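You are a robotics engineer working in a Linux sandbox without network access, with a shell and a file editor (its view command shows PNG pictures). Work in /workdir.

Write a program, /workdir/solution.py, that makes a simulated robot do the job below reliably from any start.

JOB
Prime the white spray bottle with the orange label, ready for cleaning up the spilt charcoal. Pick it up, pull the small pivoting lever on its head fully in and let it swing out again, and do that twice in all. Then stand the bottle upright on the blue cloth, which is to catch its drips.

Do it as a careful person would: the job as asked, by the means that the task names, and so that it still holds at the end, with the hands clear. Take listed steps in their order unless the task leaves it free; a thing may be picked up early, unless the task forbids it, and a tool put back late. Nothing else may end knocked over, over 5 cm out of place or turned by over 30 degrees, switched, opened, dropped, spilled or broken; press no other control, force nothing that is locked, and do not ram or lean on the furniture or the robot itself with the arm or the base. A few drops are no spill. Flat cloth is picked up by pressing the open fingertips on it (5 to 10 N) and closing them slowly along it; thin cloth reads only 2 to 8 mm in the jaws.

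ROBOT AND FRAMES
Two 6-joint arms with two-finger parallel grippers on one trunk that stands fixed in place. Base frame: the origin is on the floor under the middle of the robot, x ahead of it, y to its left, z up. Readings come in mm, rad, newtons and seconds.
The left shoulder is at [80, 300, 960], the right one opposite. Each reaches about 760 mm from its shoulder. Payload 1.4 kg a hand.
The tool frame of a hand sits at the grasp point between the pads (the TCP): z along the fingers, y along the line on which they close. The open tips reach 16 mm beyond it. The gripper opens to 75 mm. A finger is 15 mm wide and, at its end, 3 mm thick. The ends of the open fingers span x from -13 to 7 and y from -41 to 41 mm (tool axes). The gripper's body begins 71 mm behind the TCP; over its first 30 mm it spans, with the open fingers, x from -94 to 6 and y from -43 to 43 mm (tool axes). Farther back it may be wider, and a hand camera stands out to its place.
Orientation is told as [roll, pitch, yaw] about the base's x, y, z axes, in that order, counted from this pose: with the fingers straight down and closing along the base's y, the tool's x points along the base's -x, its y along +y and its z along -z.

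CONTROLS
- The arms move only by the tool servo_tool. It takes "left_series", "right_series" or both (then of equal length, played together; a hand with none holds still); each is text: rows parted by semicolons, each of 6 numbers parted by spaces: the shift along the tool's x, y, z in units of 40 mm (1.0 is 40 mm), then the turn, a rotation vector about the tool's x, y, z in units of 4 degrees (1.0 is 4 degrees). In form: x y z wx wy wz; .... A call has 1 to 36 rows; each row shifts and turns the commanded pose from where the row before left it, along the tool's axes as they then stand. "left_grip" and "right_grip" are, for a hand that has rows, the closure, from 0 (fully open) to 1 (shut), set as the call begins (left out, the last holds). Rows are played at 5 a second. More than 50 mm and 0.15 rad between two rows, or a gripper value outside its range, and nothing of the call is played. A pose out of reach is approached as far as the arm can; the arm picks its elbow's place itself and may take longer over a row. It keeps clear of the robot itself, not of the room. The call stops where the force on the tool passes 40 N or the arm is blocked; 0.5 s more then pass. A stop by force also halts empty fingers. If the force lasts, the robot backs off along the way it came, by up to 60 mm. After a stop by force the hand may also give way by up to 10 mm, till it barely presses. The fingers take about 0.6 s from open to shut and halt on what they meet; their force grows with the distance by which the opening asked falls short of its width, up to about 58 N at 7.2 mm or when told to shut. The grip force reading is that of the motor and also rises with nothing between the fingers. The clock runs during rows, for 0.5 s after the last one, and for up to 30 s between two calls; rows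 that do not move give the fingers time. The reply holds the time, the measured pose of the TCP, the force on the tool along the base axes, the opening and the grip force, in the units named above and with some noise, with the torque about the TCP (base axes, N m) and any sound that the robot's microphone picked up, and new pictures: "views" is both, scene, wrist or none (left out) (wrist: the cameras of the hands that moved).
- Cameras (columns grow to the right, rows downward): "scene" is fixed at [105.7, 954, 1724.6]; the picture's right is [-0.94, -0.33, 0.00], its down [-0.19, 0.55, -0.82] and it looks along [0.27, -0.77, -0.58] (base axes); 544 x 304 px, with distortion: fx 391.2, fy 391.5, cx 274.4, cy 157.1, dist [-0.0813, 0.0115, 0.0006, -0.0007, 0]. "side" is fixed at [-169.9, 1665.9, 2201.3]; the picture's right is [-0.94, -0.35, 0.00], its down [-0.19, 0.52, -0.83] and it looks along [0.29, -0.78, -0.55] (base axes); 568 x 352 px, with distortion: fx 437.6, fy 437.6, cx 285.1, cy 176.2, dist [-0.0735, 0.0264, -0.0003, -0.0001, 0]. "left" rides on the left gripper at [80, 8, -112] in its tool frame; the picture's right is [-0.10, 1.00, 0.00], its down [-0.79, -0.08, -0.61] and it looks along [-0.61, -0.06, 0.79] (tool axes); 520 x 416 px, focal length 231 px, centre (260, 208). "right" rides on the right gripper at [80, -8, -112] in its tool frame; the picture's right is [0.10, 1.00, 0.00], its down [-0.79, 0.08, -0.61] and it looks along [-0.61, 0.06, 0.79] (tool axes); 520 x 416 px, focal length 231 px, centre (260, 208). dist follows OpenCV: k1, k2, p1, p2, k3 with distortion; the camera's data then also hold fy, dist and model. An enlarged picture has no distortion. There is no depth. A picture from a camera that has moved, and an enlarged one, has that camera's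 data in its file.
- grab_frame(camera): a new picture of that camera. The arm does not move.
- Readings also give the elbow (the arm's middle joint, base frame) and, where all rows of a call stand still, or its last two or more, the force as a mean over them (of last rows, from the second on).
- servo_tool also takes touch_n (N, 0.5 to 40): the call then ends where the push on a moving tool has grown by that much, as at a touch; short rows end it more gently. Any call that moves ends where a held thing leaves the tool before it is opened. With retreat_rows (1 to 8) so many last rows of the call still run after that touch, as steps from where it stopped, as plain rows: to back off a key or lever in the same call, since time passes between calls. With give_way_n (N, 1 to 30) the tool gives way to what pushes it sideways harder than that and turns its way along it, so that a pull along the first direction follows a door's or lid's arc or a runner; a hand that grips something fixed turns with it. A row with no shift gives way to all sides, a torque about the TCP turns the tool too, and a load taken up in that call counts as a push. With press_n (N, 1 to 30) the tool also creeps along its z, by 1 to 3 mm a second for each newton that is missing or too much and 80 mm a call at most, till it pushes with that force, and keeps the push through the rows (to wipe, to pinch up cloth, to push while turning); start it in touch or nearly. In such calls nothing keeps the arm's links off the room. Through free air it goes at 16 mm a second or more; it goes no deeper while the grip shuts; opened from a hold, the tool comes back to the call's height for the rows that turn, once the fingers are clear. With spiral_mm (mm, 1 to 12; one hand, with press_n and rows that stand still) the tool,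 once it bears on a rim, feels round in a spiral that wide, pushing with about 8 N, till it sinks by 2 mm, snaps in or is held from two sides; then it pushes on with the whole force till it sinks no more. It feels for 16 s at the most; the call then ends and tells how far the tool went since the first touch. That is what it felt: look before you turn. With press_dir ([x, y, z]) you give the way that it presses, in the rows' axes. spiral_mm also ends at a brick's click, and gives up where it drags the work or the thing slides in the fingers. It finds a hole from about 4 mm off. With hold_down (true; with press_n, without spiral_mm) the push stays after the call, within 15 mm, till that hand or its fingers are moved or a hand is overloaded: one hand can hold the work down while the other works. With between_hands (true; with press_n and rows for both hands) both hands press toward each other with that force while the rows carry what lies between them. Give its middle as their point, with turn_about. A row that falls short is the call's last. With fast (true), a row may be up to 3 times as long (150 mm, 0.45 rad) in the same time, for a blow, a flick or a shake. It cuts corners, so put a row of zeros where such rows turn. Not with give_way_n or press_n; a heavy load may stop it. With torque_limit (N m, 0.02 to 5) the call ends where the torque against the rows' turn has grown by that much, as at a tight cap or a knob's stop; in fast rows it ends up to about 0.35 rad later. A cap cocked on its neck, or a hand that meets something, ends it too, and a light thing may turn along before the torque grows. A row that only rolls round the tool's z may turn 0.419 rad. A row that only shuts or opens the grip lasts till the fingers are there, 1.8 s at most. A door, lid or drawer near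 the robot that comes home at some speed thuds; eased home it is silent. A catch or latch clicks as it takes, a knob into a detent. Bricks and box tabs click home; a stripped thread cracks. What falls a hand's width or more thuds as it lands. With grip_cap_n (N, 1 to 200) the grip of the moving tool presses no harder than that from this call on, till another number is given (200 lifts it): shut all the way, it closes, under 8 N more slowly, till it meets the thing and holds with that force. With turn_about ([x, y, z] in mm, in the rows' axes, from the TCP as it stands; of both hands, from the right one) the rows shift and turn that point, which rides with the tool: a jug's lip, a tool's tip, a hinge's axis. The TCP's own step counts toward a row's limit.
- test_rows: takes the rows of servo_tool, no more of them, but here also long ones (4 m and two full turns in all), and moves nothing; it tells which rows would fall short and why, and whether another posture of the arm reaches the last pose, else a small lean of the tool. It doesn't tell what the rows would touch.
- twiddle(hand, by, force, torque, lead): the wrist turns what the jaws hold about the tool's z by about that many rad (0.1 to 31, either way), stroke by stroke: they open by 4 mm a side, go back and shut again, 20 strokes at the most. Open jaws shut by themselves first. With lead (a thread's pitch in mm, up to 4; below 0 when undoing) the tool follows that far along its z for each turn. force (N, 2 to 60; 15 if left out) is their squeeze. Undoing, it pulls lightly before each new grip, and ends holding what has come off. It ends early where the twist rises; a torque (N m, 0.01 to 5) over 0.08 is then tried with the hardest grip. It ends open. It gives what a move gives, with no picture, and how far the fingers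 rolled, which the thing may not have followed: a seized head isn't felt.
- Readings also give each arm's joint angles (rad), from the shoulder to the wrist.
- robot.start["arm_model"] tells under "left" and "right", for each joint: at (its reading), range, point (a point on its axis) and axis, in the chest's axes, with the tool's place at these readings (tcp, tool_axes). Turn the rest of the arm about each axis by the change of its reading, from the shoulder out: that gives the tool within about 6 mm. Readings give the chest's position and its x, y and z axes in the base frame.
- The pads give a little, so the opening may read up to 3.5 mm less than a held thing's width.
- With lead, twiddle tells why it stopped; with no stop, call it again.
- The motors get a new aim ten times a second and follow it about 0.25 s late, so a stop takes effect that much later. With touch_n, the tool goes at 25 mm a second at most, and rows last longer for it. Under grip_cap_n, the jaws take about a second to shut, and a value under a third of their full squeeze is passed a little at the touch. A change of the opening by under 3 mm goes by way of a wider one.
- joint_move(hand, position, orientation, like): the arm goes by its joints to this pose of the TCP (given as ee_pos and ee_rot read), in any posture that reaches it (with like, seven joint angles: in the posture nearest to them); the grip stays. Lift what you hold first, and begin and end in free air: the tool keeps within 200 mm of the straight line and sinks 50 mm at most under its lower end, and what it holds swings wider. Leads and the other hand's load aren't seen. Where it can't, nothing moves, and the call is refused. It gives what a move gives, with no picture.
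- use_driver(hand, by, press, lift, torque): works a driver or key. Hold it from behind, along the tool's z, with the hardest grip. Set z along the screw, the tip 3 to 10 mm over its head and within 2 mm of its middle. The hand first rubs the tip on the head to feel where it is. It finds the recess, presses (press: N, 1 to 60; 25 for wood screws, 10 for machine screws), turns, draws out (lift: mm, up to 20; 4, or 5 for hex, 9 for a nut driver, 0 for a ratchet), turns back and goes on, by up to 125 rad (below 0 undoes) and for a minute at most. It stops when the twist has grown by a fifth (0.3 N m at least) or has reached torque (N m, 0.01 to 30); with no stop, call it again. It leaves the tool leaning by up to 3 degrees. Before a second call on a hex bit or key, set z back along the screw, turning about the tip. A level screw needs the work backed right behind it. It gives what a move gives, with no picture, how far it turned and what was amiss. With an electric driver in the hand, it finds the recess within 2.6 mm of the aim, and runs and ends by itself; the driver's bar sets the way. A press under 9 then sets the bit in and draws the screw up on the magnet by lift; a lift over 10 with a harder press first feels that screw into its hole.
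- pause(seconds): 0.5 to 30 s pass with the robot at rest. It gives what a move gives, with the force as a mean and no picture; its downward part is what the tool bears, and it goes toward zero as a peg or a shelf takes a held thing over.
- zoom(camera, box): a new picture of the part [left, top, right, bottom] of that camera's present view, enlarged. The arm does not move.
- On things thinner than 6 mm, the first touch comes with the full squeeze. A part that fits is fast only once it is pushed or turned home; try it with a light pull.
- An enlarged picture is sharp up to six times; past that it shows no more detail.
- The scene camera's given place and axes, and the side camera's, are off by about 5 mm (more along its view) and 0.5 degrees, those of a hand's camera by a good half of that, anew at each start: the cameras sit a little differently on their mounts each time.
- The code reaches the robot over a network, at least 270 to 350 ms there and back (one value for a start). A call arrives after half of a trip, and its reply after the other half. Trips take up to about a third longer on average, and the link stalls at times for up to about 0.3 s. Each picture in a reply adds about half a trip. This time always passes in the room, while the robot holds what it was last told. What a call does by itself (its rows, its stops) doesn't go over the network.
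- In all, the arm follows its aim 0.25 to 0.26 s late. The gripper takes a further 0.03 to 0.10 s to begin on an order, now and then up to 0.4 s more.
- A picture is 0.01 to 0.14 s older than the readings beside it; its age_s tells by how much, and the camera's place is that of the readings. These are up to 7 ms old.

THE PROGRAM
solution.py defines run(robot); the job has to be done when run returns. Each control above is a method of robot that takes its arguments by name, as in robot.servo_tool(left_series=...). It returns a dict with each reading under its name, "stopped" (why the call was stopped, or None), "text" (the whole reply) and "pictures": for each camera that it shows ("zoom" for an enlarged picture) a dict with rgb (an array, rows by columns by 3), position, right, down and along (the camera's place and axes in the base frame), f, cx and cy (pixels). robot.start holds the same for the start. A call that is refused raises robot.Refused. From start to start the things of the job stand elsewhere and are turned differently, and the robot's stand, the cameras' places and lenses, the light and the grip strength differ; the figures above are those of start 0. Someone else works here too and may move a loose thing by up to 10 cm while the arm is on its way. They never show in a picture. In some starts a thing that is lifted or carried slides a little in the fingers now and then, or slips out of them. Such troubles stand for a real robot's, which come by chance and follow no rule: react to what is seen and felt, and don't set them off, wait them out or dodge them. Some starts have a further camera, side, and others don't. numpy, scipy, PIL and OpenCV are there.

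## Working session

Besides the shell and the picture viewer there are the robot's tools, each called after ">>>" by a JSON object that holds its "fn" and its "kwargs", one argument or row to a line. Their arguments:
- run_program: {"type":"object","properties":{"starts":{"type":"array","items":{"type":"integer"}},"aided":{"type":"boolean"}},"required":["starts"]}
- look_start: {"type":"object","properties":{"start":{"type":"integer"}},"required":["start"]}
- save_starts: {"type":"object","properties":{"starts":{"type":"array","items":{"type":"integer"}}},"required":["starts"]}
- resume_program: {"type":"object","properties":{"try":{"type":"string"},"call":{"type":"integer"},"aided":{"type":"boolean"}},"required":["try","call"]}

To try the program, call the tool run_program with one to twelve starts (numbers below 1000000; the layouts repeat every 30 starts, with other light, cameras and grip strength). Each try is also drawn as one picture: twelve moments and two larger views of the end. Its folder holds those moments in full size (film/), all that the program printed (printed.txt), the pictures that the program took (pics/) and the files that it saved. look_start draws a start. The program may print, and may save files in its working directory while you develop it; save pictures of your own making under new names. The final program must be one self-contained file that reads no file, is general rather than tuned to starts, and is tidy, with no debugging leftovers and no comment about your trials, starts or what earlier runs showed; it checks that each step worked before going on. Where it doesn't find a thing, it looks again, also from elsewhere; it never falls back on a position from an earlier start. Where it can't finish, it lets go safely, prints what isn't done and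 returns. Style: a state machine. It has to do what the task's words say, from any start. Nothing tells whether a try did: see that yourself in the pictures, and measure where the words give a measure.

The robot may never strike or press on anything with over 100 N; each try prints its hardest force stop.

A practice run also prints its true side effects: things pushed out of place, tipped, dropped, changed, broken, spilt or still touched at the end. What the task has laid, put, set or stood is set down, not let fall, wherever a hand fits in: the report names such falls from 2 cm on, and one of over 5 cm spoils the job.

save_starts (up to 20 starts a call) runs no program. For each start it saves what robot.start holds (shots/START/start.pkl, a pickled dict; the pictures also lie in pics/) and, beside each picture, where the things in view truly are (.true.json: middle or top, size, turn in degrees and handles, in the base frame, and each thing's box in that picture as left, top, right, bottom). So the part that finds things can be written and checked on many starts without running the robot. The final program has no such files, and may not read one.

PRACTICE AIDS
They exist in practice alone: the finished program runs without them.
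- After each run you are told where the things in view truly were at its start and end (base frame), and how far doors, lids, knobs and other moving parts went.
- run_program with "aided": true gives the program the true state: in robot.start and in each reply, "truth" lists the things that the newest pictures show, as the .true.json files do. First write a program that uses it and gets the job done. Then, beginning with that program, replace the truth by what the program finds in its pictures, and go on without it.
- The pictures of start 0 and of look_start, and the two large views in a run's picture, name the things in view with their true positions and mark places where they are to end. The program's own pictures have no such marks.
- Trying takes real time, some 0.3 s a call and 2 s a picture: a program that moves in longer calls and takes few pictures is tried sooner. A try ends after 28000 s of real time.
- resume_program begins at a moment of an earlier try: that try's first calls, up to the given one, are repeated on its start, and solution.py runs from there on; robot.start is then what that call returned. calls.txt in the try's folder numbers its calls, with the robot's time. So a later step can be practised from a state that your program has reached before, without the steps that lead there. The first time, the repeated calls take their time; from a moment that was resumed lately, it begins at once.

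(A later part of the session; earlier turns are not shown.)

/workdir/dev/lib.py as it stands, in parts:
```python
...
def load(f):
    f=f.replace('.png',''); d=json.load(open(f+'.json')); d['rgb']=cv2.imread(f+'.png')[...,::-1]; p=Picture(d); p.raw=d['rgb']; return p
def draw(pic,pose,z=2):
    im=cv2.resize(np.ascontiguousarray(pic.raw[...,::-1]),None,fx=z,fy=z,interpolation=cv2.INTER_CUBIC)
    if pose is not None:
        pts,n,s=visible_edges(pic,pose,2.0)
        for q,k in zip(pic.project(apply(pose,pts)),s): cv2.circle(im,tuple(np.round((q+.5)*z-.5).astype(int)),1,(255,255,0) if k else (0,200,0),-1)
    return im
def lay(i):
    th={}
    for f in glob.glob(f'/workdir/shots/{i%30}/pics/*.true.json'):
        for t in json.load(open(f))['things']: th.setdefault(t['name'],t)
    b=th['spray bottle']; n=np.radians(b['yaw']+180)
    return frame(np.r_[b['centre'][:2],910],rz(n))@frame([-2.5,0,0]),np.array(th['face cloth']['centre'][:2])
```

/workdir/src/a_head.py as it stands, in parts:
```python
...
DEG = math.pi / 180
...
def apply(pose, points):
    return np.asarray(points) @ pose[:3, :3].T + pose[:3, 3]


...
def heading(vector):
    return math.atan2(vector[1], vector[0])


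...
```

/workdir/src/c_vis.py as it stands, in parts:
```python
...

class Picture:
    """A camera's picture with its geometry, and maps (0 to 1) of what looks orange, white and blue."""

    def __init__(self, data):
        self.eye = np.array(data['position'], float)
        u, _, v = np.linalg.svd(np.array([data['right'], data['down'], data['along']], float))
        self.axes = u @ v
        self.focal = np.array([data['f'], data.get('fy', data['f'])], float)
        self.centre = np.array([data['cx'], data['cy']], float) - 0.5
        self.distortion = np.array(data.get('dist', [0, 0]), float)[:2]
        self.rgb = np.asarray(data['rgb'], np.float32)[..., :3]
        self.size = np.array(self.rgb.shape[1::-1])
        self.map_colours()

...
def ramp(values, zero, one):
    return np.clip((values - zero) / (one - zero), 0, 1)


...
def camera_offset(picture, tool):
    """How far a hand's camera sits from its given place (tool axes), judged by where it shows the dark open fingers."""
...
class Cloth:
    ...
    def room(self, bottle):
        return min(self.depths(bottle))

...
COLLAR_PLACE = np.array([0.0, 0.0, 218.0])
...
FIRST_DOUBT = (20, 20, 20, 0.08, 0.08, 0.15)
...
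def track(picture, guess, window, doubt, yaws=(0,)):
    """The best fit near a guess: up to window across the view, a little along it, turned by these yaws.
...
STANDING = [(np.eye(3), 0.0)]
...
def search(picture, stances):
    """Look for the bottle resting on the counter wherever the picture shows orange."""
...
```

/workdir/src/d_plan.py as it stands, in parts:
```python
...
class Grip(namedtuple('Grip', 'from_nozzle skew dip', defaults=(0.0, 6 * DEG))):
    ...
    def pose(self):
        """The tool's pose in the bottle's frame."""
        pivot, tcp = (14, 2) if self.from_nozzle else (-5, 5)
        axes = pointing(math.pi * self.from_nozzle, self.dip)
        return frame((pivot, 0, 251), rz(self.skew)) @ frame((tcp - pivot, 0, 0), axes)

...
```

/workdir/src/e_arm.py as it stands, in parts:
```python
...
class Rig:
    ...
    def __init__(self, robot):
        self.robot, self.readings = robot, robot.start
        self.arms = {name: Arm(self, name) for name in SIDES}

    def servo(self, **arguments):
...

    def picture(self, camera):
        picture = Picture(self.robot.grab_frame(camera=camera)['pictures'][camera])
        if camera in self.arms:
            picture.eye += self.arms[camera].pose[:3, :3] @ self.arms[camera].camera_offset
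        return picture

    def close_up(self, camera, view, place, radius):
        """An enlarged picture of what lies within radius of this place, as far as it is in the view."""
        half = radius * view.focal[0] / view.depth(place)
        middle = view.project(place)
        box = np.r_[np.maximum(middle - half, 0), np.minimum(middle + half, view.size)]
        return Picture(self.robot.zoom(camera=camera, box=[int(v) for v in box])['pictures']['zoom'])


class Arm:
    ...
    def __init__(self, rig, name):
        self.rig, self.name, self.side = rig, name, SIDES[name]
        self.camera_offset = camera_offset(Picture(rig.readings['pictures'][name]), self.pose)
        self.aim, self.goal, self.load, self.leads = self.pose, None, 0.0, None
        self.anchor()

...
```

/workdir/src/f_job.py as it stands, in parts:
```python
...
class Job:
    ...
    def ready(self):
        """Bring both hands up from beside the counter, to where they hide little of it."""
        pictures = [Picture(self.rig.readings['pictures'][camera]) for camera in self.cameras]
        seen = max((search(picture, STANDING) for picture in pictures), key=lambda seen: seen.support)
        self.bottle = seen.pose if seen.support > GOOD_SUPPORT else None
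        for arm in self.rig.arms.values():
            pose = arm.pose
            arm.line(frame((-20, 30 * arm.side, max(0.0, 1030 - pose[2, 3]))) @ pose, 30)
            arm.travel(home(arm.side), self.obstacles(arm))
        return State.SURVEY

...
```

```bash
cd /workdir; cat dev/lib.py dev/build.sh; ls dev; cat runs/043_start1044/calls.txt | cut -c1-150 | head -70
```

```text
import json,glob,time,sys,os
exec(''.join(open('/workdir/src/'+f).read() for f in sorted(os.listdir('/workdir/src')) if f.endswith('.py')))
def load(f):
    f=f.replace('.png',''); d=json.load(open(f+'.json')); d['rgb']=cv2.imread(f+'.png')[...,::-1]; p=Picture(d); p.raw=d['rgb']; return p
def draw(pic,pose,z=2):
    im=cv2.resize(np.ascontiguousarray(pic.raw[...,::-1]),None,fx=z,fy=z,interpolation=cv2.INTER_CUBIC)
    if pose is not None:
        pts,n,s=visible_edges(pic,pose,2.0)
        for q,k in zip(pic.project(apply(pose,pts)),s): cv2.circle(im,tuple(np.round((q+.5)*z-.5).astype(int)),1,(255,255,0) if k else (0,200,0),-1)
    return im
def lay(i):
    th={}
    for f in glob.glob(f'/workdir/shots/{i%30}/pics/*.true.json'):
        for t in json.load(open(f))['things']: th.setdefault(t['name'],t)
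    b=th['spray bottle']; n=np.radians(b['yaw']+180)
    return frame(np.r_[b['centre'][:2],910],rz(n))@frame([-2.5,0,0]),np.array(th['face cloth']['centre'][:2])
#!/bin/bash
cd /workdir; cat src/*.py > solution.py
if [ "$1" != final ]; then cat dev/debug.py $1 >> solution.py; fi
python3 -m pyflakes solution.py 2>/dev/null | head; python3 -c "import ast;ast.parse(open('solution.py').read())"; wc -l solution.py
S.pkl
ba.py
build.sh
calib0.py
cover.py
debug.py
exp1_body.py
exp2_body.py
exp3_body.py
exp4_body.py
exp5_body.py
exp6_body.py
fing.py
fing2.py
kin.py
kin_lib.py
lib.py
m0.png
m12.png
m24.png
mont.py
rect.py
rect2.py
sub.py
summ.py
summ2.py
t_blk.py
t_col.py
t_dark.py
t_dark2.py
t_find.py
t_find2.py
t_fric.py
t_lever.py
t_moved.py
t_moved2.py
t_place.py
t_plan.py
t_plan2.py
t_reach.py
t_reach2.py
t_reach3.py
t_sag.py
t_sights.py
t_track.py
t_worst.py
v.png
views.pkl
vis.py
x_blind.py
x_blk2.py
x_block.py
x_darker.py
x_moved.py
x_one.py
x_resume.py
x_short.py
x_stop.py
1 2.4 s servo_tool
2 5.7 s servo_tool
3 7.0 s servo_tool
4 10.6 s servo_tool
5 10.9 s grab_frame
6 11.5 s grab_frame
7 12.9 s zoom
8 17.1 s servo_tool
9 17.5 s grab_frame
10 21.0 s servo_tool
11 21.4 s grab_frame
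12 21.9 s grab_frame
13 23.3 s zoom
14 27.3 s servo_tool
15 27.6 s grab_frame
16 30.8 s servo_tool
17 31.2 s grab_frame
18 35.3 s servo_tool
19 35.7 s grab_frame
20 36.2 s grab_frame
21 37.6 s zoom
22 41.5 s servo_tool
23 41.8 s grab_frame
24 45.4 s servo_tool
25 45.7 s grab_frame
26 46.2 s grab_frame
27 47.6 s zoom
28 51.6 s servo_tool
29 51.9 s grab_frame
30 55.5 s servo_tool
31 55.9 s grab_frame
32 56.4 s grab_frame
33 57.9 s zoom
34 61.9 s servo_tool
35 62.2 s grab_frame
36 65.7 s servo_tool
37 66.1 s grab_frame
38 66.6 s grab_frame
39 68.0 s zoom
40 72.3 s servo_tool
41 72.7 s grab_frame
42 75.1 s servo_tool
43 75.5 s grab_frame
44 77.4 s servo_tool
45 77.7 s grab_frame
46 79.2 s servo_tool
47 79.5 s grab_frame
48 81.2 s servo_tool
49 81.6 s grab_frame
50 83.7 s servo_tool
51 84.0 s grab_frame
52 85.9 s servo_tool
53 88.5 s servo_tool
54 92.0 s servo_tool
55 92.3 s grab_frame
56 92.9 s grab_frame
57 94.2 s zoom
58 98.1 s servo_tool
59 98.5 s grab_frame
60 100.7 s servo_tool
61 101.0 s grab_frame
62 103.0 s servo_tool
63 103.3 s grab_frame
64 105.1 s servo_tool
65 105.5 s grab_frame
66 106.8 s servo_tool
67 107.2 s grab_frame
68 109.0 s servo_tool
69 109.3 s grab_frame
70 111.7 s servo_tool
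```

```bash
cd /workdir; cat > dev/t_1044.py <<'E'
exec(open('/workdir/dev/lib.py').read())
R='/workdir/runs/043_start1044/pics/'
true,_=lay(1044)
print('true',true[:3,3].round(1),round(heading(true[:,0])/DEG))
ims=[]
for z,h in (('008_zoom','011_right'),('015_zoom','018_right'),('025_zoom','028_right'),('046_zoom','049_left')):
    p=load(R+z); s=search(p,STANDING)
    print(z,round(s.support,2),s.pose[:3,3].round(1),round(heading(s.pose[:,0])/DEG))
    q=load(R+h); t=track(q,s.pose,100,FIRST_DOUBT,(0,-0.3,0.3))
    print('  ',h,round(t.support,2),t.pose[:3,3].round(1),round(heading(t.pose[:,0])/DEG), norm(apply(t.pose,COLLAR_PLACE)-apply(s.pose,COLLAR_PLACE)).round())
    a=cv2.resize(draw(p,s.pose,1),(416,416)); b=draw(q,t.pose,1)
    ims.append(np.hstack([a,b]))
cv2.imwrite('/workdir/dev/v.png',np.vstack([np.hstack(ims[:2]),np.hstack(ims[2:])]))
E
python3 dev/t_1044.py
```

```text
true [647.5 -93.7 910. ] -7
008_zoom 0.96 [650.2 -97.8 907.4] -7
   011_right 0.19 [697.4 -89.3 823.4] -4 97.0
015_zoom 0.96 [650.3 -97.5 907.5] -7
   018_right 0.29 [674.2 -62.4 822.1] -20 91.0
025_zoom 0.95 [650.5 -87.3 919.4] -7
   028_right 0.23 [702.8 -79.  817.1] -2 116.0
046_zoom 0.95 [650.  -97.  907.7] -7
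   049_left 0.97 [652.1 -91.8 884. ] -9 26.0
```

View /workdir/dev/v.png

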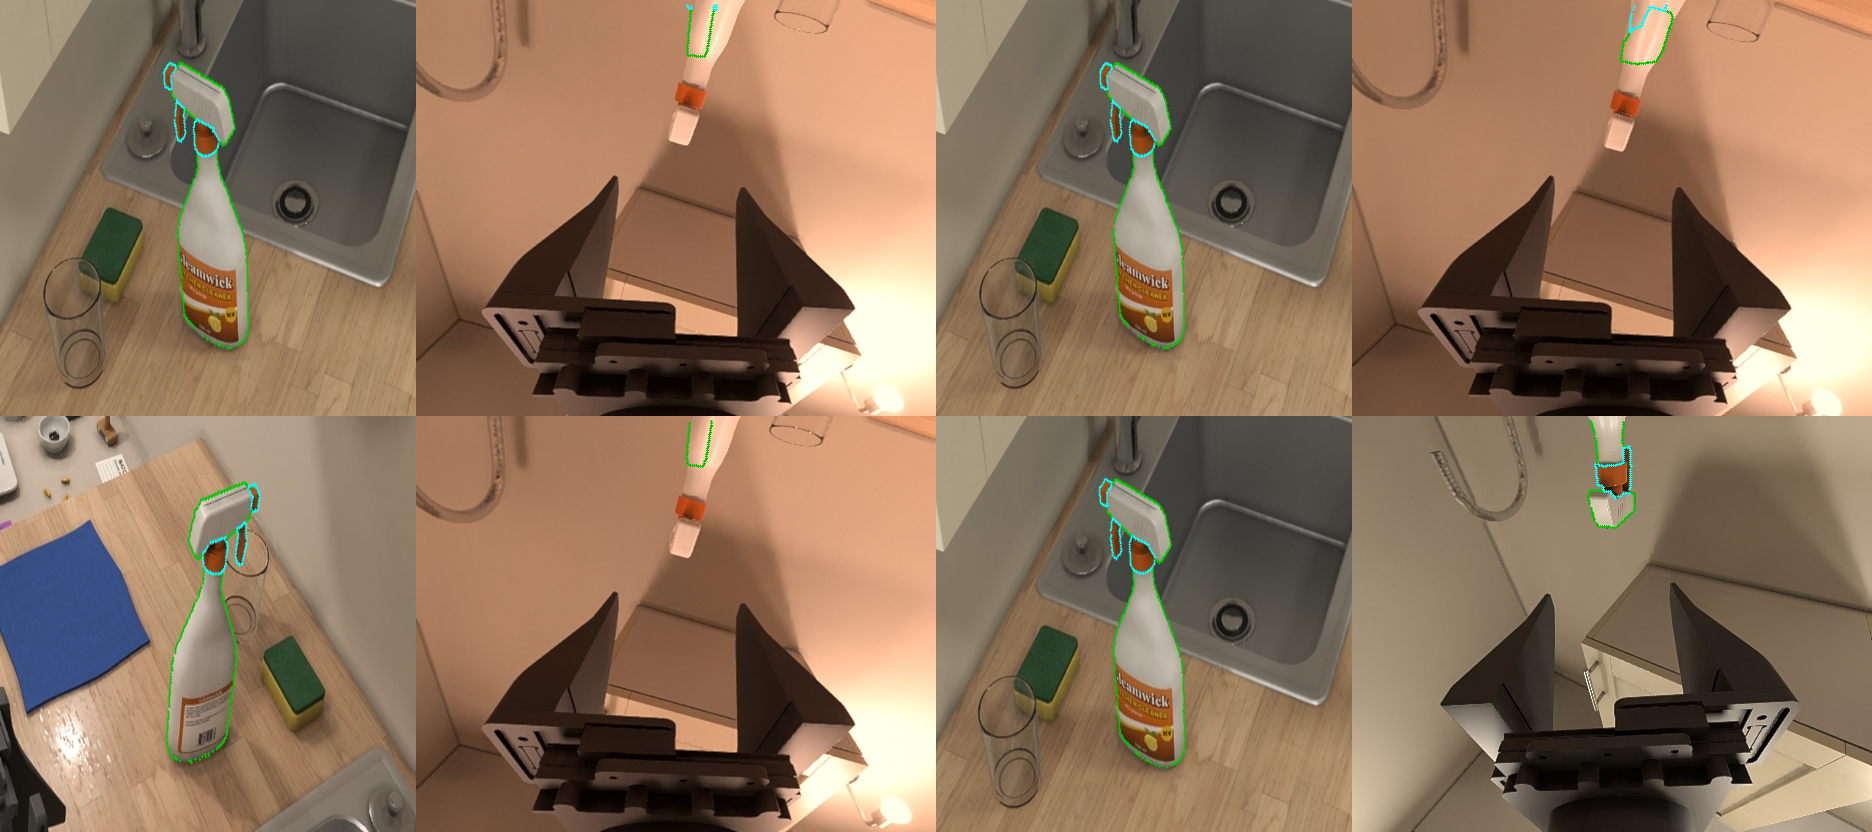

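```bash
cd /workdir; cat > dev/t_cast.py <<'E'
exec(open('/workdir/dev/lib.py').read())
rows=[]
for d in sorted(glob.glob('/workdir/runs/0*')):
    n=int(os.path.basename(d)[:3])
    if n<15: continue
    for cam in ('left','right','scene','side'):
        fs=[f for f in sorted(glob.glob(d+f'/pics/*_{cam}.png')) if not os.path.basename(f).startswith('000')]
        if not fs: continue
        ws=[]
        for f in fs[:3]:
            im=cv2.imread(f)[...,::-1].astype(float)
            px=im[:160].reshape(-1,3) if cam in('left','right') else im.reshape(-1,3)
            px=px[(px.max(1)>30)&(px.max(1)<250)]
            if len(px)<100: continue
            m=np.median(px/px[:,1:2].clip(1),0)
            ws.append((m[0],m[2],np.median(px[:,1])))
        if ws: rows.append((os.path.basename(d),cam,*np.mean(ws,0),*np.std(ws,0)[:2]))
for cam in ('left','right','scene','side'):
    a=np.array([r[2:] for r in rows if r[1]==cam]); 
    print(cam,len(a),'r/g',np.percentile(a[:,0],[0,5,50,95,100]).round(2),'b/g',np.percentile(a[:,1],[0,5,50,95,100]).round(2),'g',np.percentile(a[:,2],[0,5,50,95,100]).round())
rows.sort(key=lambda r:-(r[2]-r[3]))
for r in rows[:12]+rows[-5:]: print(r[0],r[1],np.round(r[2:],2))
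E
python3 dev/t_cast.py; ls runs | wc -l; ls shots | wc -l; cat dev/t_sights.py | head -40; cat dev/debug.py
```

```text
left 76 r/g [1.01 1.04 1.09 1.15 1.16] b/g [0.8  0.81 0.86 0.91 0.92] g [100. 115. 130. 149. 150.]
right 78 r/g [1.01 1.04 1.08 1.15 1.38] b/g [0.76 0.82 0.86 0.91 0.93] g [ 99. 107. 137. 160. 173.]
scene 78 r/g [1.01 1.04 1.09 1.15 1.2 ] b/g [0.8  0.82 0.86 0.92 0.93] g [100. 106. 127. 141. 149.]
side 75 r/g [0.99 1.03 1.1  1.15 1.29] b/g [0.77 0.8  0.86 0.92 0.94] g [ 99. 106. 121. 143. 147.]
043_start1044 right [  1.38   0.76 128.33   0.     0.  ]
036_start1036 side [  1.29   0.78 105.     0.     0.  ]
033_start182 scene [  1.2    0.8  133.33   0.     0.  ]
033_start231 side [  1.15   0.77 113.67   0.     0.  ]
035_start1030 side [  1.16   0.79 123.67   0.     0.  ]
036_start1040 right [  1.16   0.79 133.67   0.     0.  ]
030_start165 left [  1.16   0.8  133.     0.     0.  ]
043_start1046 left [  1.16   0.81 119.     0.     0.  ]
043_start1044 left [  1.14   0.8  117.67   0.     0.  ]
036_start1041 side [  1.13   0.79 106.33   0.     0.  ]
035_start1030 scene [  1.15   0.81 139.     0.     0.  ]
033_start207 side [  1.15   0.82 104.33   0.     0.  ]
029_start126 right [  1.01   0.91 119.     0.     0.  ]
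036_start1033 side [  1.01   0.92 126.     0.     0.  ]
029_start140 side [  1.03   0.94 134.     0.     0.  ]
035_start1026 scene [  1.02   0.93 121.33   0.     0.  ]
036_start1034 side [  0.99   0.91 143.67   0.     0.  ]
142
40
exec(open('/workdir/dev/lib.py').read())
import pickle
def hand_pics(run):
    fs=sorted(glob.glob(f'/workdir/runs/{run}/pics/*_left.png')+glob.glob(f'/workdir/runs/{run}/pics/*_right.png'))
    return [f for f in fs if not os.path.basename(f).startswith('000')]
def sights(run):
    return list(zip(hand_pics(run),pickle.load(open(f'/workdir/runs/{run}/sights.pkl','rb'))))
if __name__=='__main__':
    run=sys.argv[1]; S=sights(run); ims=[]
    for k in map(int,sys.argv[2:]):
        f,(n,g,p,s)=S[k]; im=draw(load(f),p,1.5); cv2.putText(im,'%s #%d %.2f'%(os.path.basename(f),n,s),(5,20),0,0.6,(255,0,255),2); ims.append(im)
    while len(ims)%2: ims.append(ims[0]*0)
    cv2.imwrite('/workdir/dev/v.png',np.vstack([np.hstack(ims[i:i+2]) for i in range(0,len(ims),2)]))


# ---- development instrumentation
import pickle as _pk
_log=open('log.txt','w')
def L(*a): print(*a,file=_log,flush=True)
def _r(v,n=0): return ' '.join(('%%.%df'%n)%x for x in np.ravel(v))
def _pose(T): return '[%s yaw %.0f dip %.1f roll %.1f]'%(_r(T[:3,3]),heading(T[:,2])/DEG,-math.asin(T[2,2])/DEG,math.asin(T[2,1])/DEG)
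def _bot(T): return '[%s yaw %.0f tilt %s]'%(_r(T[:3,3]),heading(T[:,0])/DEG,_r(T[:2,2]/DEG,1)) if T is not None else None
_n=[0]; _last=[0]; _sights=[]
def _truth(r):
    t={x['name']:x for x in r.get('truth',[])} if isinstance(r,dict) else {}
    if 'spray bottle' in t and _last[0]!=(k:=(t['spray bottle']['centre'],t.get('spray bottle trigger',{}).get('now'))):
        _last[0]=k; L('    TRUE',t['spray bottle']['centre'],t['spray bottle'].get('yaw'),t.get('spray bottle trigger',{}).get('now'))
class _Spy:
    def __init__(s,r): s._r=r; s.start=r.start; s.Refused=r.Refused
    def __getattr__(s,k):
        def f(**a):
            r=getattr(s._r,k)(**a); _n[0]+=1
            if k=='servo_tool':
                h='left' if 'left_series' in a else 'right'; roll,pitch,yaw=r[h+'_ee_rot']
                L('  #%d %.0fs'%(_n[0],r['clock']),h[0],a[h+'_series'].count(';')+1,'rows',a.get(h+'_grip',''),_pose(frame(r[h+'_ee_pos'],rz(yaw)@ry(pitch)@rx(roll)@FINGERS_DOWN)),'open',r['left_opening'],r['right_opening'],'F',_r(r[h+'_wrist_force']),r[h+'_gripper_force'],r['stopped'] or '',[l for l in r['text'].split('\n') if 'sound' in l] or '')
            _truth(r); return r
        return f
def _wrap(cls,name,after=None,before=None):
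    old=getattr(cls,name)
    def new(self,*a,**k):
        if before: before(self,*a,**k)
        try: out=old(self,*a,**k)
        except Setback as e:
            if before: L('  SETBACK',e)
            raise
        if after: after(self,out,*a,**k)
        return out
    setattr(cls,name,new)
for _s in State:
    if _s is not State.END: _wrap(Job,_s.name.lower(),before=lambda j,n=_s.name:L(n,'bottle',_bot(j.bottle),'cloth',None if j.cloth is None else _r(j.cloth.middle)))
_track=track
def track(picture,guess,window,doubt,yaws=(0,)):
    s=_track(picture,guess,window,doubt,yaws); _sights.append((_n[0],guess,s.pose,s.support)); _pk.dump(_sights,open('sights.pkl','wb'))
    L('  #%d sight %.2f moved %s / %.1f'%(_n[0],s.support,_r(apply(s.pose,COLLAR_PLACE)-apply(guess,COLLAR_PLACE)),apart(s.pose,guess)[1]/DEG)); return s
_search=search
def search(picture,stances,**k):
    s=_search(picture,stances,**k); L('  #%d search %d %.2f'%(_n[0],len(stances),s.support),_bot(s.pose)); return s
_wrap(Rig,'__init__',after=lambda r,o,*a:L('offsets',[_r(x.camera_offset,1) for x in r.arms.values()]))
_wrap(Job,'look_from_afar',after=lambda j,o:L('  afar',o,_bot(j.bottle),'room %.0f'%j.cloth.room(j.bottle) if o else ''))
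_wrap(Job,'sight',after=lambda j,o,arm,*a,**k:L('     tcp in bottle',_pose(inv(j.bottle)@arm.pose),'bottle',_bot(j.bottle)))
_wrap(Arm,'bear',after=lambda a,o,*x,**k:L('     err',_r(a.pose[:3,3]-a.goal[:3,3]),'%.1f'%(apart(a.pose,a.goal)[1]/DEG),'lead %.0f %.1f'%(apart(a.pose,a.aim)[0],apart(a.pose,a.aim)[1]/DEG),'model %.1f'%(a.load*sag(a.side,inverse(a.side,a.goal))[1]/DEG),'margin %.2f'%margin(a.joints)))
_play=Arm.play; _fr=[]
def _pl(a,poses):
    q0=a.joints; a0=a.aim; _play(a,poses); _fr.append((a.name,a.load,q0,a.joints,inverse(a.side,a0),inverse(a.side,a.aim),len(poses))); _pk.dump(_fr,open('friction.pkl','wb'))
Arm.play=_pl
def run(robot):
    Job(_Spy(robot)).run()
```

```bash
cd /workdir; cat > dev/t_cast2.py <<'E'
exec(open('/workdir/dev/lib.py').read())
def ratio(f,top=None):
    im=cv2.imread(f)[...,::-1].astype(float)[:top]
    px=im.reshape(-1,3); px=px[(px.max(1)>30)&(px.max(1)<250)]
    return np.median(px/px[:,1:2].clip(1),0)[[0,2]]
rows=[]
for d in sorted(glob.glob('/workdir/runs/0*')):
    n=int(os.path.basename(d)[:3])
    if n<15: continue
    for cam in ('left','right','scene','side'):
        fs=sorted(glob.glob(d+f'/pics/*_{cam}.png'))
        if len(fs)<2 or not os.path.basename(fs[0]).startswith('000'): continue
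        later=np.array([ratio(f) for f in fs[1:12]])
        rows.append((os.path.basename(d),cam,*ratio(fs[0]),*np.median(later,0),*(later.max(0)-later.min(0))))
for cam in ('left','right','scene','side'):
    a=np.array([r[2:] for r in rows if r[1]==cam])
    print(cam,len(a),'start',np.percentile(a[:,:2],[0,50,100],axis=0).round(2).tolist(),'start/later',np.percentile(a[:,:2]/a[:,2:4],[0,5,50,95,100],axis=0).round(3).tolist(),'spread',np.percentile(a[:,4:],[50,95,100],axis=0).round(2).tolist())
print([r for r in rows if '1044' in r[0]])
R='/workdir/runs/043_start1044/pics/'
ims=[cv2.resize(cv2.imread(R+f),(520,416)) for f in ('000_left.png','000_right.png','051_left.png','054_left.png','056_left.png','058_left.png')]
cv2.imwrite('/workdir/dev/v.png',np.vstack([np.hstack(ims[:3]),np.hstack(ims[3:])]))
E
python3 dev/t_cast2.py
```

```text
left 72 start [[1.04, 0.75], [1.12, 0.84], [1.2, 0.94]] start/later [[1.005, 0.92], [1.013, 0.923], [1.024, 0.965], [1.05, 1.014], [1.053, 1.02]] spread [[0.01, 0.01], [0.01, 0.03], [0.03, 0.03]]
right 73 start [[1.0, 0.72], [1.13, 0.8], [1.41, 0.9]] start/later [[0.99, 0.872], [1.008, 0.914], [1.039, 0.928], [1.053, 0.964], [1.09, 0.982]] spread [[0.01, 0.01], [0.02, 0.02], [0.03, 0.03]]
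scene 73 start [[1.01, 0.8], [1.09, 0.86], [1.2, 0.93]] start/later [[0.996, 0.993], [0.997, 0.997], [1.0, 1.0], [1.001, 1.006], [1.003, 1.01]] spread [[0.0, 0.0], [0.01, 0.01], [0.01, 0.01]]
side 71 start [[1.0, 0.77], [1.1, 0.86], [1.28, 0.94]] start/later [[0.995, 0.995], [0.997, 0.996], [1.0, 1.0], [1.002, 1.006], [1.006, 1.007]] spread [[0.0, 0.0], [0.01, 0.01], [0.01, 0.01]]
[('043_start1044', 'left', np.float64(1.16), np.float64(0.8031496062992126), np.float64(1.1415929203539823), np.float64(0.8066298342541437), np.float64(0.029521043031817795), np.float64(0.0240570846075433)), ('043_start1044', 'right', np.float64(1.4108527131782946), np.float64(0.7272727272727273), np.float64(1.389261744966443), np.float64(0.7540983606557377), np.float64(0.010843644544431985), np.float64(0.002920435928484899)), ('043_start1044', 'scene', np.float64(1.12), np.float64(0.859375), np.float64(1.119047619047619), np.float64(0.8596491228070176), np.float64(0.0019201228878646948), np.float64(0.0015453675767164166)), ('043_start1044', 'side', np.float64(1.0820895522388059), np.float64(0.8582089552238806), np.float64(1.0810810810810811), np.float64(0.8601398601398601), np.float64(0.0010088422052103585), np.float64(0.0002941176470588891))]
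```

View /workdir/dev/v.png

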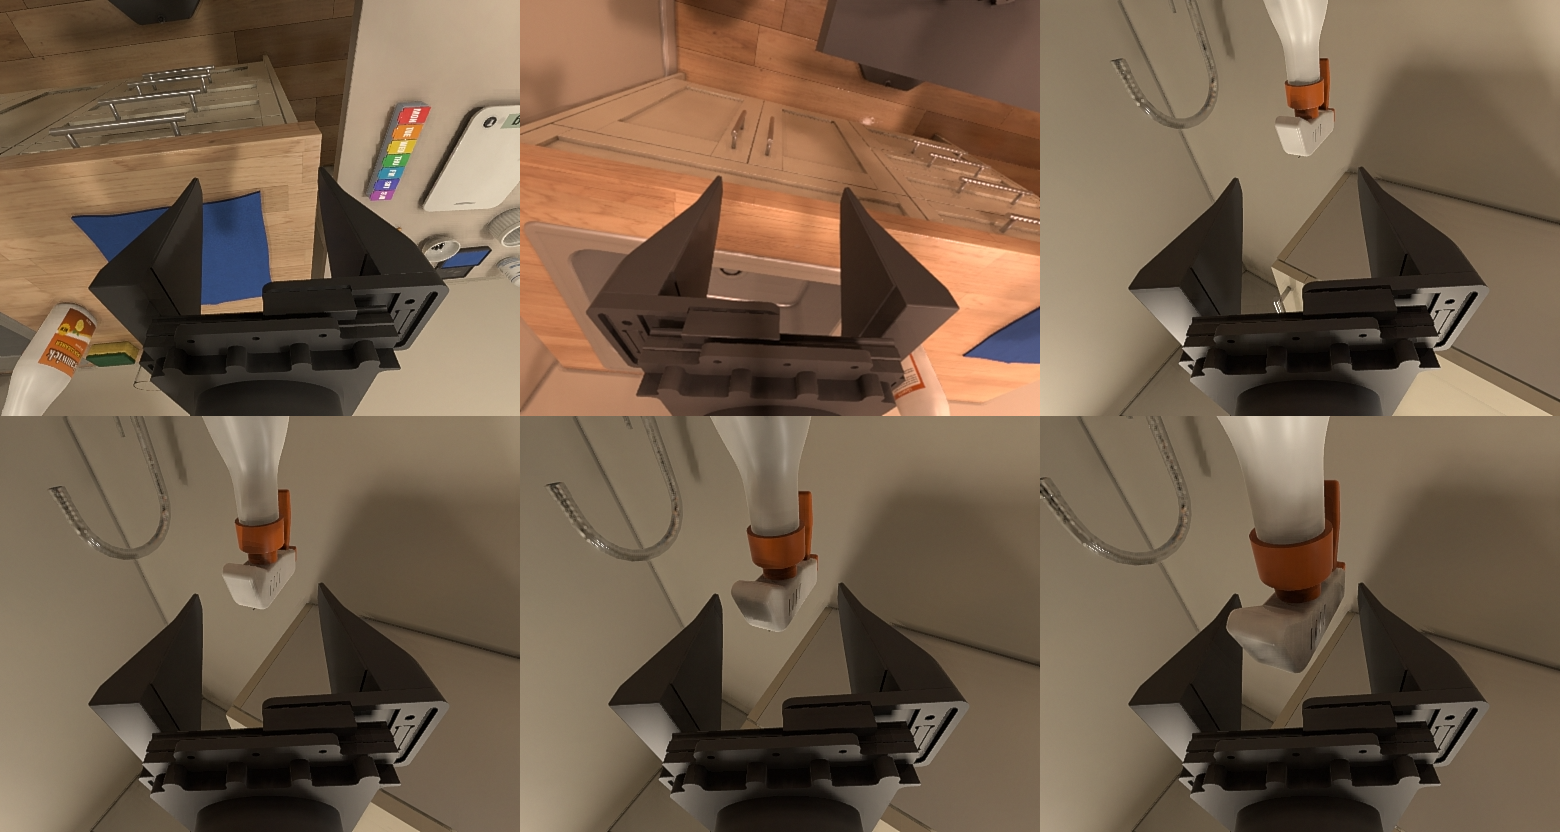

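>>> {"fn": "save_starts", "kwargs": {
  "starts": [500000,500001,500002,500003,500004,500005,500006,500007,500008,500009,500010,500011,500012,500013,500014,500015,500016,500017,500018,500019]
}}

```text
shots/500000: start.pkl, pics/000_scene.true.json, pics/000_right.true.json, pics/000_left.true.json, pics/000_side.true.json
shots/500001: start.pkl, pics/000_scene.true.json, pics/000_right.true.json, pics/000_left.true.json, pics/000_side.true.json
shots/500002: start.pkl, pics/000_scene.true.json, pics/000_right.true.json, pics/000_left.true.json, pics/000_side.true.json
shots/500003: start.pkl, pics/000_scene.true.json, pics/000_right.true.json, pics/000_left.true.json, pics/000_side.true.json
shots/500004: start.pkl, pics/000_scene.true.json, pics/000_right.true.json, pics/000_left.true.json, pics/000_side.true.json
shots/500005: start.pkl, pics/000_scene.true.json, pics/000_right.true.json, pics/000_left.true.json, pics/000_side.true.json
shots/500006: start.pkl, pics/000_scene.true.json, pics/000_right.true.json, pics/000_left.true.json, pics/000_side.true.json
shots/500007: start.pkl, pics/000_scene.true.json, pics/000_right.true.json, pics/000_left.true.json, pics/000_side.true.json
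shots/500008: start.pkl, pics/000_scene.true.json, pics/000_right.true.json, pics/000_left.true.json, pics/000_side.true.json
shots/500009: start.pkl, pics/000_scene.true.json, pics/000_right.true.json, pics/000_left.true.json, pics/000_side.true.json
shots/500010: start.pkl, pics/000_scene.true.json, pics/000_right.true.json, pics/000_left.true.json, pics/000_side.true.json
shots/500011: start.pkl, pics/000_scene.true.json, pics/000_right.true.json, pics/000_left.true.json, pics/000_side.true.json
shots/500012: start.pkl, pics/000_scene.true.json, pics/000_right.true.json, pics/000_left.true.json, pics/000_side.true.json
shots/500013: start.pkl, pics/000_scene.true.json, pics/000_right.true.json, pics/000_left.true.json, pics/000_side.true.json
shots/500014: start.pkl, pics/000_scene.true.json, pics/000_right.true.json, pics/000_left.true.json, pics/000_side.true.json
shots/500015: start.pkl, pics/000_scene.true.json, pics/000_right.true.json, pics/000_left.true.json, pics/000_side.true.json
shots/500016: start.pkl, pics/000_scene.true.json, pics/000_right.true.json, pics/000_left.true.json, pics/000_side.true.json
shots/500017: start.pkl, pics/000_scene.true.json, pics/000_right.true.json, pics/000_left.true.json, pics/000_side.true.json
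shots/500018: start.pkl, pics/000_scene.true.json, pics/000_right.true.json, pics/000_left.true.json, pics/000_side.true.json
shots/500019: start.pkl, pics/000_scene.true.json, pics/000_right.true.json, pics/000_left.true.json, pics/000_side.true.json
```

>>> {"fn": "save_starts", "kwargs": {
  "starts": [500020,500021,500022,500023,500024,500025,500026,500027,500028,500029,500030,500031,500032,500033,500034,500035,500036,500037,500038,500039]
}}

```text
shots/500020: start.pkl, pics/000_scene.true.json, pics/000_right.true.json, pics/000_left.true.json, pics/000_side.true.json
shots/500021: start.pkl, pics/000_scene.true.json, pics/000_right.true.json, pics/000_left.true.json, pics/000_side.true.json
shots/500022: start.pkl, pics/000_scene.true.json, pics/000_right.true.json, pics/000_left.true.json, pics/000_side.true.json
shots/500023: start.pkl, pics/000_scene.true.json, pics/000_right.true.json, pics/000_left.true.json, pics/000_side.true.json
shots/500024: start.pkl, pics/000_scene.true.json, pics/000_right.true.json, pics/000_left.true.json, pics/000_side.true.json
shots/500025: start.pkl, pics/000_scene.true.json, pics/000_right.true.json, pics/000_left.true.json, pics/000_side.true.json
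shots/500026: start.pkl, pics/000_scene.true.json, pics/000_right.true.json, pics/000_left.true.json, pics/000_side.true.json
shots/500027: start.pkl, pics/000_scene.true.json, pics/000_right.true.json, pics/000_left.true.json, pics/000_side.true.json
shots/500028: start.pkl, pics/000_scene.true.json, pics/000_right.true.json, pics/000_left.true.json, pics/000_side.true.json
shots/500029: start.pkl, pics/000_scene.true.json, pics/000_right.true.json, pics/000_left.true.json, pics/000_side.true.json
shots/500030: start.pkl, pics/000_scene.true.json, pics/000_right.true.json, pics/000_left.true.json, pics/000_side.true.json
shots/500031: start.pkl, pics/000_scene.true.json, pics/000_right.true.json, pics/000_left.true.json, pics/000_side.true.json
shots/500032: start.pkl, pics/000_scene.true.json, pics/000_right.true.json, pics/000_left.true.json, pics/000_side.true.json
shots/500033: start.pkl, pics/000_scene.true.json, pics/000_right.true.json, pics/000_left.true.json, pics/000_side.true.json
shots/500034: start.pkl, pics/000_scene.true.json, pics/000_right.true.json, pics/000_left.true.json, pics/000_side.true.json
shots/500035: start.pkl, pics/000_scene.true.json, pics/000_right.true.json, pics/000_left.true.json, pics/000_side.true.json
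shots/500036: start.pkl, pics/000_scene.true.json, pics/000_right.true.json, pics/000_left.true.json, pics/000_side.true.json
shots/500037: start.pkl, pics/000_scene.true.json, pics/000_right.true.json, pics/000_left.true.json, pics/000_side.true.json
shots/500038: start.pkl, pics/000_scene.true.json, pics/000_right.true.json, pics/000_left.true.json, pics/000_side.true.json
shots/500039: start.pkl, pics/000_scene.true.json, pics/000_right.true.json, pics/000_left.true.json, pics/000_side.true.json
```

>>> {"fn": "save_starts", "kwargs": {
  "starts": [500040,500041,500042,500043,500044,500045,500046,500047,500048,500049,500050,500051,500052,500053,500054,500055,500056,500057,500058,500059]
}}

```text
shots/500040: start.pkl, pics/000_scene.true.json, pics/000_right.true.json, pics/000_left.true.json, pics/000_side.true.json
shots/500041: start.pkl, pics/000_scene.true.json, pics/000_right.true.json, pics/000_left.true.json, pics/000_side.true.json
shots/500042: start.pkl, pics/000_scene.true.json, pics/000_right.true.json, pics/000_left.true.json, pics/000_side.true.json
shots/500043: start.pkl, pics/000_scene.true.json, pics/000_right.true.json, pics/000_left.true.json, pics/000_side.true.json
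shots/500044: start.pkl, pics/000_scene.true.json, pics/000_right.true.json, pics/000_left.true.json, pics/000_side.true.json
shots/500045: start.pkl, pics/000_scene.true.json, pics/000_right.true.json, pics/000_left.true.json, pics/000_side.true.json
shots/500046: start.pkl, pics/000_scene.true.json, pics/000_right.true.json, pics/000_left.true.json, pics/000_side.true.json
shots/500047: start.pkl, pics/000_scene.true.json, pics/000_right.true.json, pics/000_left.true.json, pics/000_side.true.json
shots/500048: start.pkl, pics/000_scene.true.json, pics/000_right.true.json, pics/000_left.true.json, pics/000_side.true.json
shots/500049: start.pkl, pics/000_scene.true.json, pics/000_right.true.json, pics/000_left.true.json, pics/000_side.true.json
shots/500050: start.pkl, pics/000_scene.true.json, pics/000_right.true.json, pics/000_left.true.json, pics/000_side.true.json
shots/500051: start.pkl, pics/000_scene.true.json, pics/000_right.true.json, pics/000_left.true.json, pics/000_side.true.json
shots/500052: start.pkl, pics/000_scene.true.json, pics/000_right.true.json, pics/000_left.true.json, pics/000_side.true.json
shots/500053: start.pkl, pics/000_scene.true.json, pics/000_right.true.json, pics/000_left.true.json, pics/000_side.true.json
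shots/500054: start.pkl, pics/000_scene.true.json, pics/000_right.true.json, pics/000_left.true.json, pics/000_side.true.json
shots/500055: start.pkl, pics/000_scene.true.json, pics/000_right.true.json, pics/000_left.true.json, pics/000_side.true.json
shots/500056: start.pkl, pics/000_scene.true.json, pics/000_right.true.json, pics/000_left.true.json, pics/000_side.true.json
shots/500057: start.pkl, pics/000_scene.true.json, pics/000_right.true.json, pics/000_left.true.json, pics/000_side.true.json
shots/500058: start.pkl, pics/000_scene.true.json, pics/000_right.true.json, pics/000_left.true.json, pics/000_side.true.json
shots/500059: start.pkl, pics/000_scene.true.json, pics/000_right.true.json, pics/000_left.true.json, pics/000_side.true.json
```

>>> {"fn": "save_starts", "kwargs": {
  "starts": [500060,500061,500062,500063,500064,500065,500066,500067,500068,500069,500070,500071,500072,500073,500074,500075,500076,500077,500078,500079]
}}

```text
shots/500060: start.pkl, pics/000_scene.true.json, pics/000_right.true.json, pics/000_left.true.json, pics/000_side.true.json
shots/500061: start.pkl, pics/000_scene.true.json, pics/000_right.true.json, pics/000_left.true.json, pics/000_side.true.json
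shots/500062: start.pkl, pics/000_scene.true.json, pics/000_right.true.json, pics/000_left.true.json, pics/000_side.true.json
shots/500063: start.pkl, pics/000_scene.true.json, pics/000_right.true.json, pics/000_left.true.json, pics/000_side.true.json
shots/500064: start.pkl, pics/000_scene.true.json, pics/000_right.true.json, pics/000_left.true.json, pics/000_side.true.json
shots/500065: start.pkl, pics/000_scene.true.json, pics/000_right.true.json, pics/000_left.true.json, pics/000_side.true.json
shots/500066: start.pkl, pics/000_scene.true.json, pics/000_right.true.json, pics/000_left.true.json, pics/000_side.true.json
shots/500067: start.pkl, pics/000_scene.true.json, pics/000_right.true.json, pics/000_left.true.json, pics/000_side.true.json
shots/500068: start.pkl, pics/000_scene.true.json, pics/000_right.true.json, pics/000_left.true.json, pics/000_side.true.json
shots/500069: start.pkl, pics/000_scene.true.json, pics/000_right.true.json, pics/000_left.true.json, pics/000_side.true.json
shots/500070: start.pkl, pics/000_scene.true.json, pics/000_right.true.json, pics/000_left.true.json, pics/000_side.true.json
shots/500071: start.pkl, pics/000_scene.true.json, pics/000_right.true.json, pics/000_left.true.json, pics/000_side.true.json
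shots/500072: start.pkl, pics/000_scene.true.json, pics/000_right.true.json, pics/000_left.true.json, pics/000_side.true.json
shots/500073: start.pkl, pics/000_scene.true.json, pics/000_right.true.json, pics/000_left.true.json, pics/000_side.true.json
shots/500074: start.pkl, pics/000_scene.true.json, pics/000_right.true.json, pics/000_left.true.json, pics/000_side.true.json
shots/500075: start.pkl, pics/000_scene.true.json, pics/000_right.true.json, pics/000_left.true.json, pics/000_side.true.json
shots/500076: start.pkl, pics/000_scene.true.json, pics/000_right.true.json, pics/000_left.true.json, pics/000_side.true.json
shots/500077: start.pkl, pics/000_scene.true.json, pics/000_right.true.json, pics/000_left.true.json, pics/000_side.true.json
shots/500078: start.pkl, pics/000_scene.true.json, pics/000_right.true.json, pics/000_left.true.json, pics/000_side.true.json
shots/500079: start.pkl, pics/000_scene.true.json, pics/000_right.true.json, pics/000_left.true.json, pics/000_side.true.json
```

```bash
cd /workdir; cat > dev/t_cast3.py <<'E'
exec(open('/workdir/dev/lib.py').read())
seen={}
for d in sorted(glob.glob('/workdir/shots/*'))+sorted(glob.glob('/workdir/runs/0*')):
    s=os.path.basename(d).split('start')[-1]
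    if s in seen or not os.path.exists(d+'/pics/000_scene.png'): continue
    if '037_' in d or '038_' in d: continue
    seen[s]=d
rows=[]
for s,d in seen.items():
    for cam in ('left','right','scene','side'):
        f=d+f'/pics/000_{cam}.png'
        if not os.path.exists(f): print('no',cam,s); continue
        im=cv2.imread(f)[...,::-1].astype(np.float32)
        px=im.reshape(-1,3); ok=px[(px.max(1)>30)&(px.max(1)<250)]
        r=np.median(ok/ok[:,1:2].clip(1),0)
        g=im[...,1]; hp=g-cv2.GaussianBlur(g,(0,0),1.0)
        gr=np.hypot(cv2.Sobel(g,-1,1,0),cv2.Sobel(g,-1,0,1)); g2=cv2.GaussianBlur(g,(0,0),2); gr2=np.hypot(cv2.Sobel(g2,-1,1,0),cv2.Sobel(g2,-1,0,1))
        rows.append((s,cam,f,r[0],r[2],np.median(g),(px.min(1)>250).mean(),np.median(np.abs(hp))*1.48,np.percentile(gr,99)/np.percentile(gr2,99)))
print(len(seen))
names='r/g b/g median clipped grain sharp'.split()
for cams in (('left','right'),('scene','side')):
    R=[r for r in rows if r[1] in cams]; a=np.array([r[3:] for r in R])
    for k,n in enumerate(names):
        o=np.argsort(a[:,k]); print(cams[0],n,np.percentile(a[:,k],[5,50,95]).round(2),'low',[(R[i][0],R[i][1][:2],round(float(a[i,k]),2)) for i in o[:3]],'high',[(R[i][0],R[i][1][:2],round(float(a[i,k]),2)) for i in o[-3:]])
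E
python3 dev/t_cast3.py
```

```text
191
left r/g [1.06 1.12 1.18] low [('500062', 'ri', 0.94), ('13', 'le', 0.99), ('3', 'ri', 1.0)] high [('29', 'le', 1.23), ('500058', 'le', 1.23), ('1044', 'ri', 1.41)]
left b/g [0.76 0.82 0.9 ] low [('1040', 'ri', 0.72), ('1044', 'ri', 0.73), ('500033', 'ri', 0.73)] high [('153', 'le', 0.94), ('500037', 'le', 0.95), ('33', 'le', 0.95)]
left median [ 83.   102.   126.95] low [('500027', 'le', 69.0), ('37', 'le', 73.0), ('1027', 'le', 76.0)] high [('182', 'ri', 139.0), ('500013', 'le', 141.0), ('153', 'le', 144.0)]
left clipped [0. 0. 0.] low [('1033', 'le', 0.0), ('1033', 'ri', 0.0), ('1034', 'le', 0.0)] high [('500039', 'le', 0.01), ('500057', 'le', 0.01), ('34', 'le', 0.02)]
left grain [0.98 1.19 1.42] low [('500053', 'le', 0.89), ('1047', 'le', 0.89), ('500036', 'ri', 0.91)] high [('500018', 'le', 1.53), ('500069', 'ri', 1.55), ('1', 'le', 1.59)]
left sharp [1.9  2.34 2.87] low [('500053', 'le', 1.71), ('1047', 'le', 1.72), ('1046', 'le', 1.76)] high [('13', 'ri', 3.04), ('143', 'ri', 3.23), ('500003', 'ri', 3.3)]
scene r/g [1.03 1.09 1.14] low [('500027', 'sc', 0.95), ('500066', 'sc', 0.99), ('500006', 'si', 0.99)] high [('153', 'sc', 1.17), ('182', 'sc', 1.2), ('1036', 'si', 1.28)]
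scene b/g [0.82 0.87 0.92] low [('231', 'si', 0.77), ('1036', 'si', 0.78), ('1041', 'si', 0.78)] high [('500006', 'si', 0.94), ('500007', 'sc', 0.94), ('500027', 'sc', 0.95)]
scene median [104.   124.   146.95] low [('500001', 'si', 83.0), ('13', 'si', 94.0), ('500008', 'si', 96.0)] high [('500049', 'si', 160.0), ('500034', 'sc', 160.0), ('147', 'sc', 165.0)]
scene clipped [0.   0.   0.01] low [('163', 'sc', 0.0), ('500071', 'si', 0.0), ('500064', 'sc', 0.0)] high [('35', 'si', 0.04), ('77', 'sc', 0.06), ('164', 'sc', 0.08)]
scene grain [0.92 1.12 1.38] low [('500024', 'sc', 0.83), ('500010', 'si', 0.85), ('25', 'si', 0.86)] high [('500038', 'sc', 1.59), ('500003', 'sc', 1.63), ('147', 'sc', 1.79)]
scene sharp [2.08 2.33 2.62] low [('200', 'si', 1.92), ('35', 'sc', 1.94), ('500004', 'si', 1.94)] high [('500038', 'si', 2.79), ('500059', 'si', 2.81), ('500052', 'sc', 2.83)]
```

```bash
cd /workdir; python3 - <<'E'
import re
def sub(f,a,b):
    s=open(f).read(); assert s.count(a)==1,(f,a,s.count(a)); open(f,'w').write(s.replace(a,b))
sub('src/c_vis.py','''class Picture:
    """A camera's picture with its geometry, and maps (0 to 1) of what looks orange, white and blue."""

    def __init__(self, data):
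''','''ROOM_TINT = np.array([1.10, 1.0, 0.85])


def white_balance(data):
    """The gains that take a camera's own colour cast out of its pictures, judged by one that shows the room."""
    pixels = np.asarray(data['rgb'], np.float32)[..., :3].reshape(-1, 3)
    pixels = pixels[(pixels[:, 1] > 30) & (pixels.max(1) < 250)]
    return ROOM_TINT / np.median(pixels / pixels[:, 1:2], 0) if len(pixels) else np.ones(3)


class Picture:
    """A camera's picture with its geometry, and maps (0 to 1) of what looks orange, white and blue."""

    def __init__(self, data, gains):
''')
sub('src/c_vis.py','''        self.rgb = np.asarray(data['rgb'], np.float32)[..., :3]
''','''        rgb = np.asarray(data['rgb'], np.float32)[..., :3]
        self.rgb = rgb * np.float32(gains) ** ramp(rgb.min(2, keepdims=True), 255, 200)  # Glare stays white.
''')
sub('src/e_arm.py','''        self.robot, self.readings = robot, robot.start
''','''        self.robot, self.readings = robot, robot.start
        self.gains = {camera: white_balance(data) for camera, data in robot.start['pictures'].items()}
''')
sub('src/e_arm.py','''    def picture(self, camera):
        picture = Picture(self.robot.grab_frame(camera=camera)['pictures'][camera])
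''','''    def first_picture(self, camera):
        return Picture(self.robot.start['pictures'][camera], self.gains[camera])

    def picture(self, camera):
        picture = Picture(self.robot.grab_frame(camera=camera)['pictures'][camera], self.gains[camera])
''')
sub('src/e_arm.py','''        return Picture(self.robot.zoom(camera=camera, box=[int(v) for v in box])['pictures']['zoom'])
''','''        reply = self.robot.zoom(camera=camera, box=[int(v) for v in box])
        return Picture(reply['pictures']['zoom'], self.gains[camera])
''')
sub('src/e_arm.py',"camera_offset(Picture(rig.readings['pictures'][name]), self.pose)","camera_offset(rig.first_picture(name), self.pose)")
sub('src/f_job.py','''        pictures = [Picture(self.rig.readings['pictures'][camera]) for camera in self.cameras]
''','''        pictures = [self.rig.first_picture(camera) for camera in self.cameras]
''')
sub('dev/lib.py','''def load(f):
    f=f.replace('.png',''); d=json.load(open(f+'.json')); d['rgb']=cv2.imread(f+'.png')[...,::-1]; p=Picture(d); p.raw=d['rgb']; return p''',
'''def data(f,fx=None):
    f=f.replace('.png',''); d=json.load(open(f+'.json')); d['rgb']=cv2.imread(f+'.png')[...,::-1]
    if fx: d['rgb']=np.clip(fx(d['rgb'].astype(np.float32)),0,255).round().astype(np.uint8)
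    return d
def load(f,balance=True,fx=None,cam=None):
    d=data(f,fx); cam=cam or f.replace('.png','').split('_')[-1]; first=os.path.dirname(f)+'/000_'+(cam if cam!='zoom' else ('scene' if d['position'][1]<1300 else 'side'))
    p=Picture(d,white_balance(data(first,fx)) if balance and os.path.exists(first+'.png') else np.ones(3)); p.raw=d['rgb']; return p''')
E
python3 dev/t_1044.py; ls runs/*/sights.pkl | wc -l; nproc; cat dev/x_resume.py dev/x_blind.py dev/x_moved.py
```

```text
true [647.5 -93.7 910. ] -7
008_zoom 0.96 [650.2 -97.3 907.5] -7
   011_right 0.9 [653.5 -50.2 918.3] -5 17.0
015_zoom 0.96 [650.2 -97.3 907.6] -7
   018_right 0.87 [653.  -50.5 918.3] -7 15.0
025_zoom 0.95 [650.9 -87.  919.2] -7
   028_right 0.87 [661.7 -45.3 919.9] -9 9.0
046_zoom 0.94 [650.  -97.  907.6] -7
   049_left 0.97 [652.  -91.7 884. ] -9 26.0
83
2
MOST_ROUNDS=6
def run(robot):
    s=_Spy(robot); s.start=dict(robot.start); s.start['pictures']={c:robot.grab_frame(camera=c)['pictures'][c] for c in ('left','right','scene','side')}
    j=Job(s); j.ready=lambda:State.SURVEY; j.run()

_afar=Job.look_from_afar; _cnt=[0]
def _a(j):
    _cnt[0]+=1
    if _cnt[0]==1:
        j.bottle=j.cloth=None; return False
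    return _afar(j)
Job.look_from_afar=_a
_wrap(Job,'look_with_hands',after=lambda j,o:L('  hands',o,_bot(j.bottle),None if j.cloth is None else (_r(j.cloth.middle),j.cloth.near_edge)))

_init=Job.__init__
def _i(j,robot):
    _init(j,robot); j.cameras=['scene']; j._moved=False
Job.__init__=_i
_afar=Job.look_from_afar
def _a(j):
    out=_afar(j)
    if out and not j._moved:
        j._moved=True; rng=np.random.default_rng(int(j.bottle[0,3]*100))
        for _ in range(20):
            a=rng.uniform(-1.2,1.2); d=rng.uniform(70,100)*np.array([np.cos(a),np.sin(a),0])
            if plan_pick(frame(d)@j.bottle,j.cloth,False,j.misses): break
        j.bottle=frame(d)@j.bottle; L('  FAKE MOVE',_r(-d))
    return out
Job.look_from_afar=_a
```

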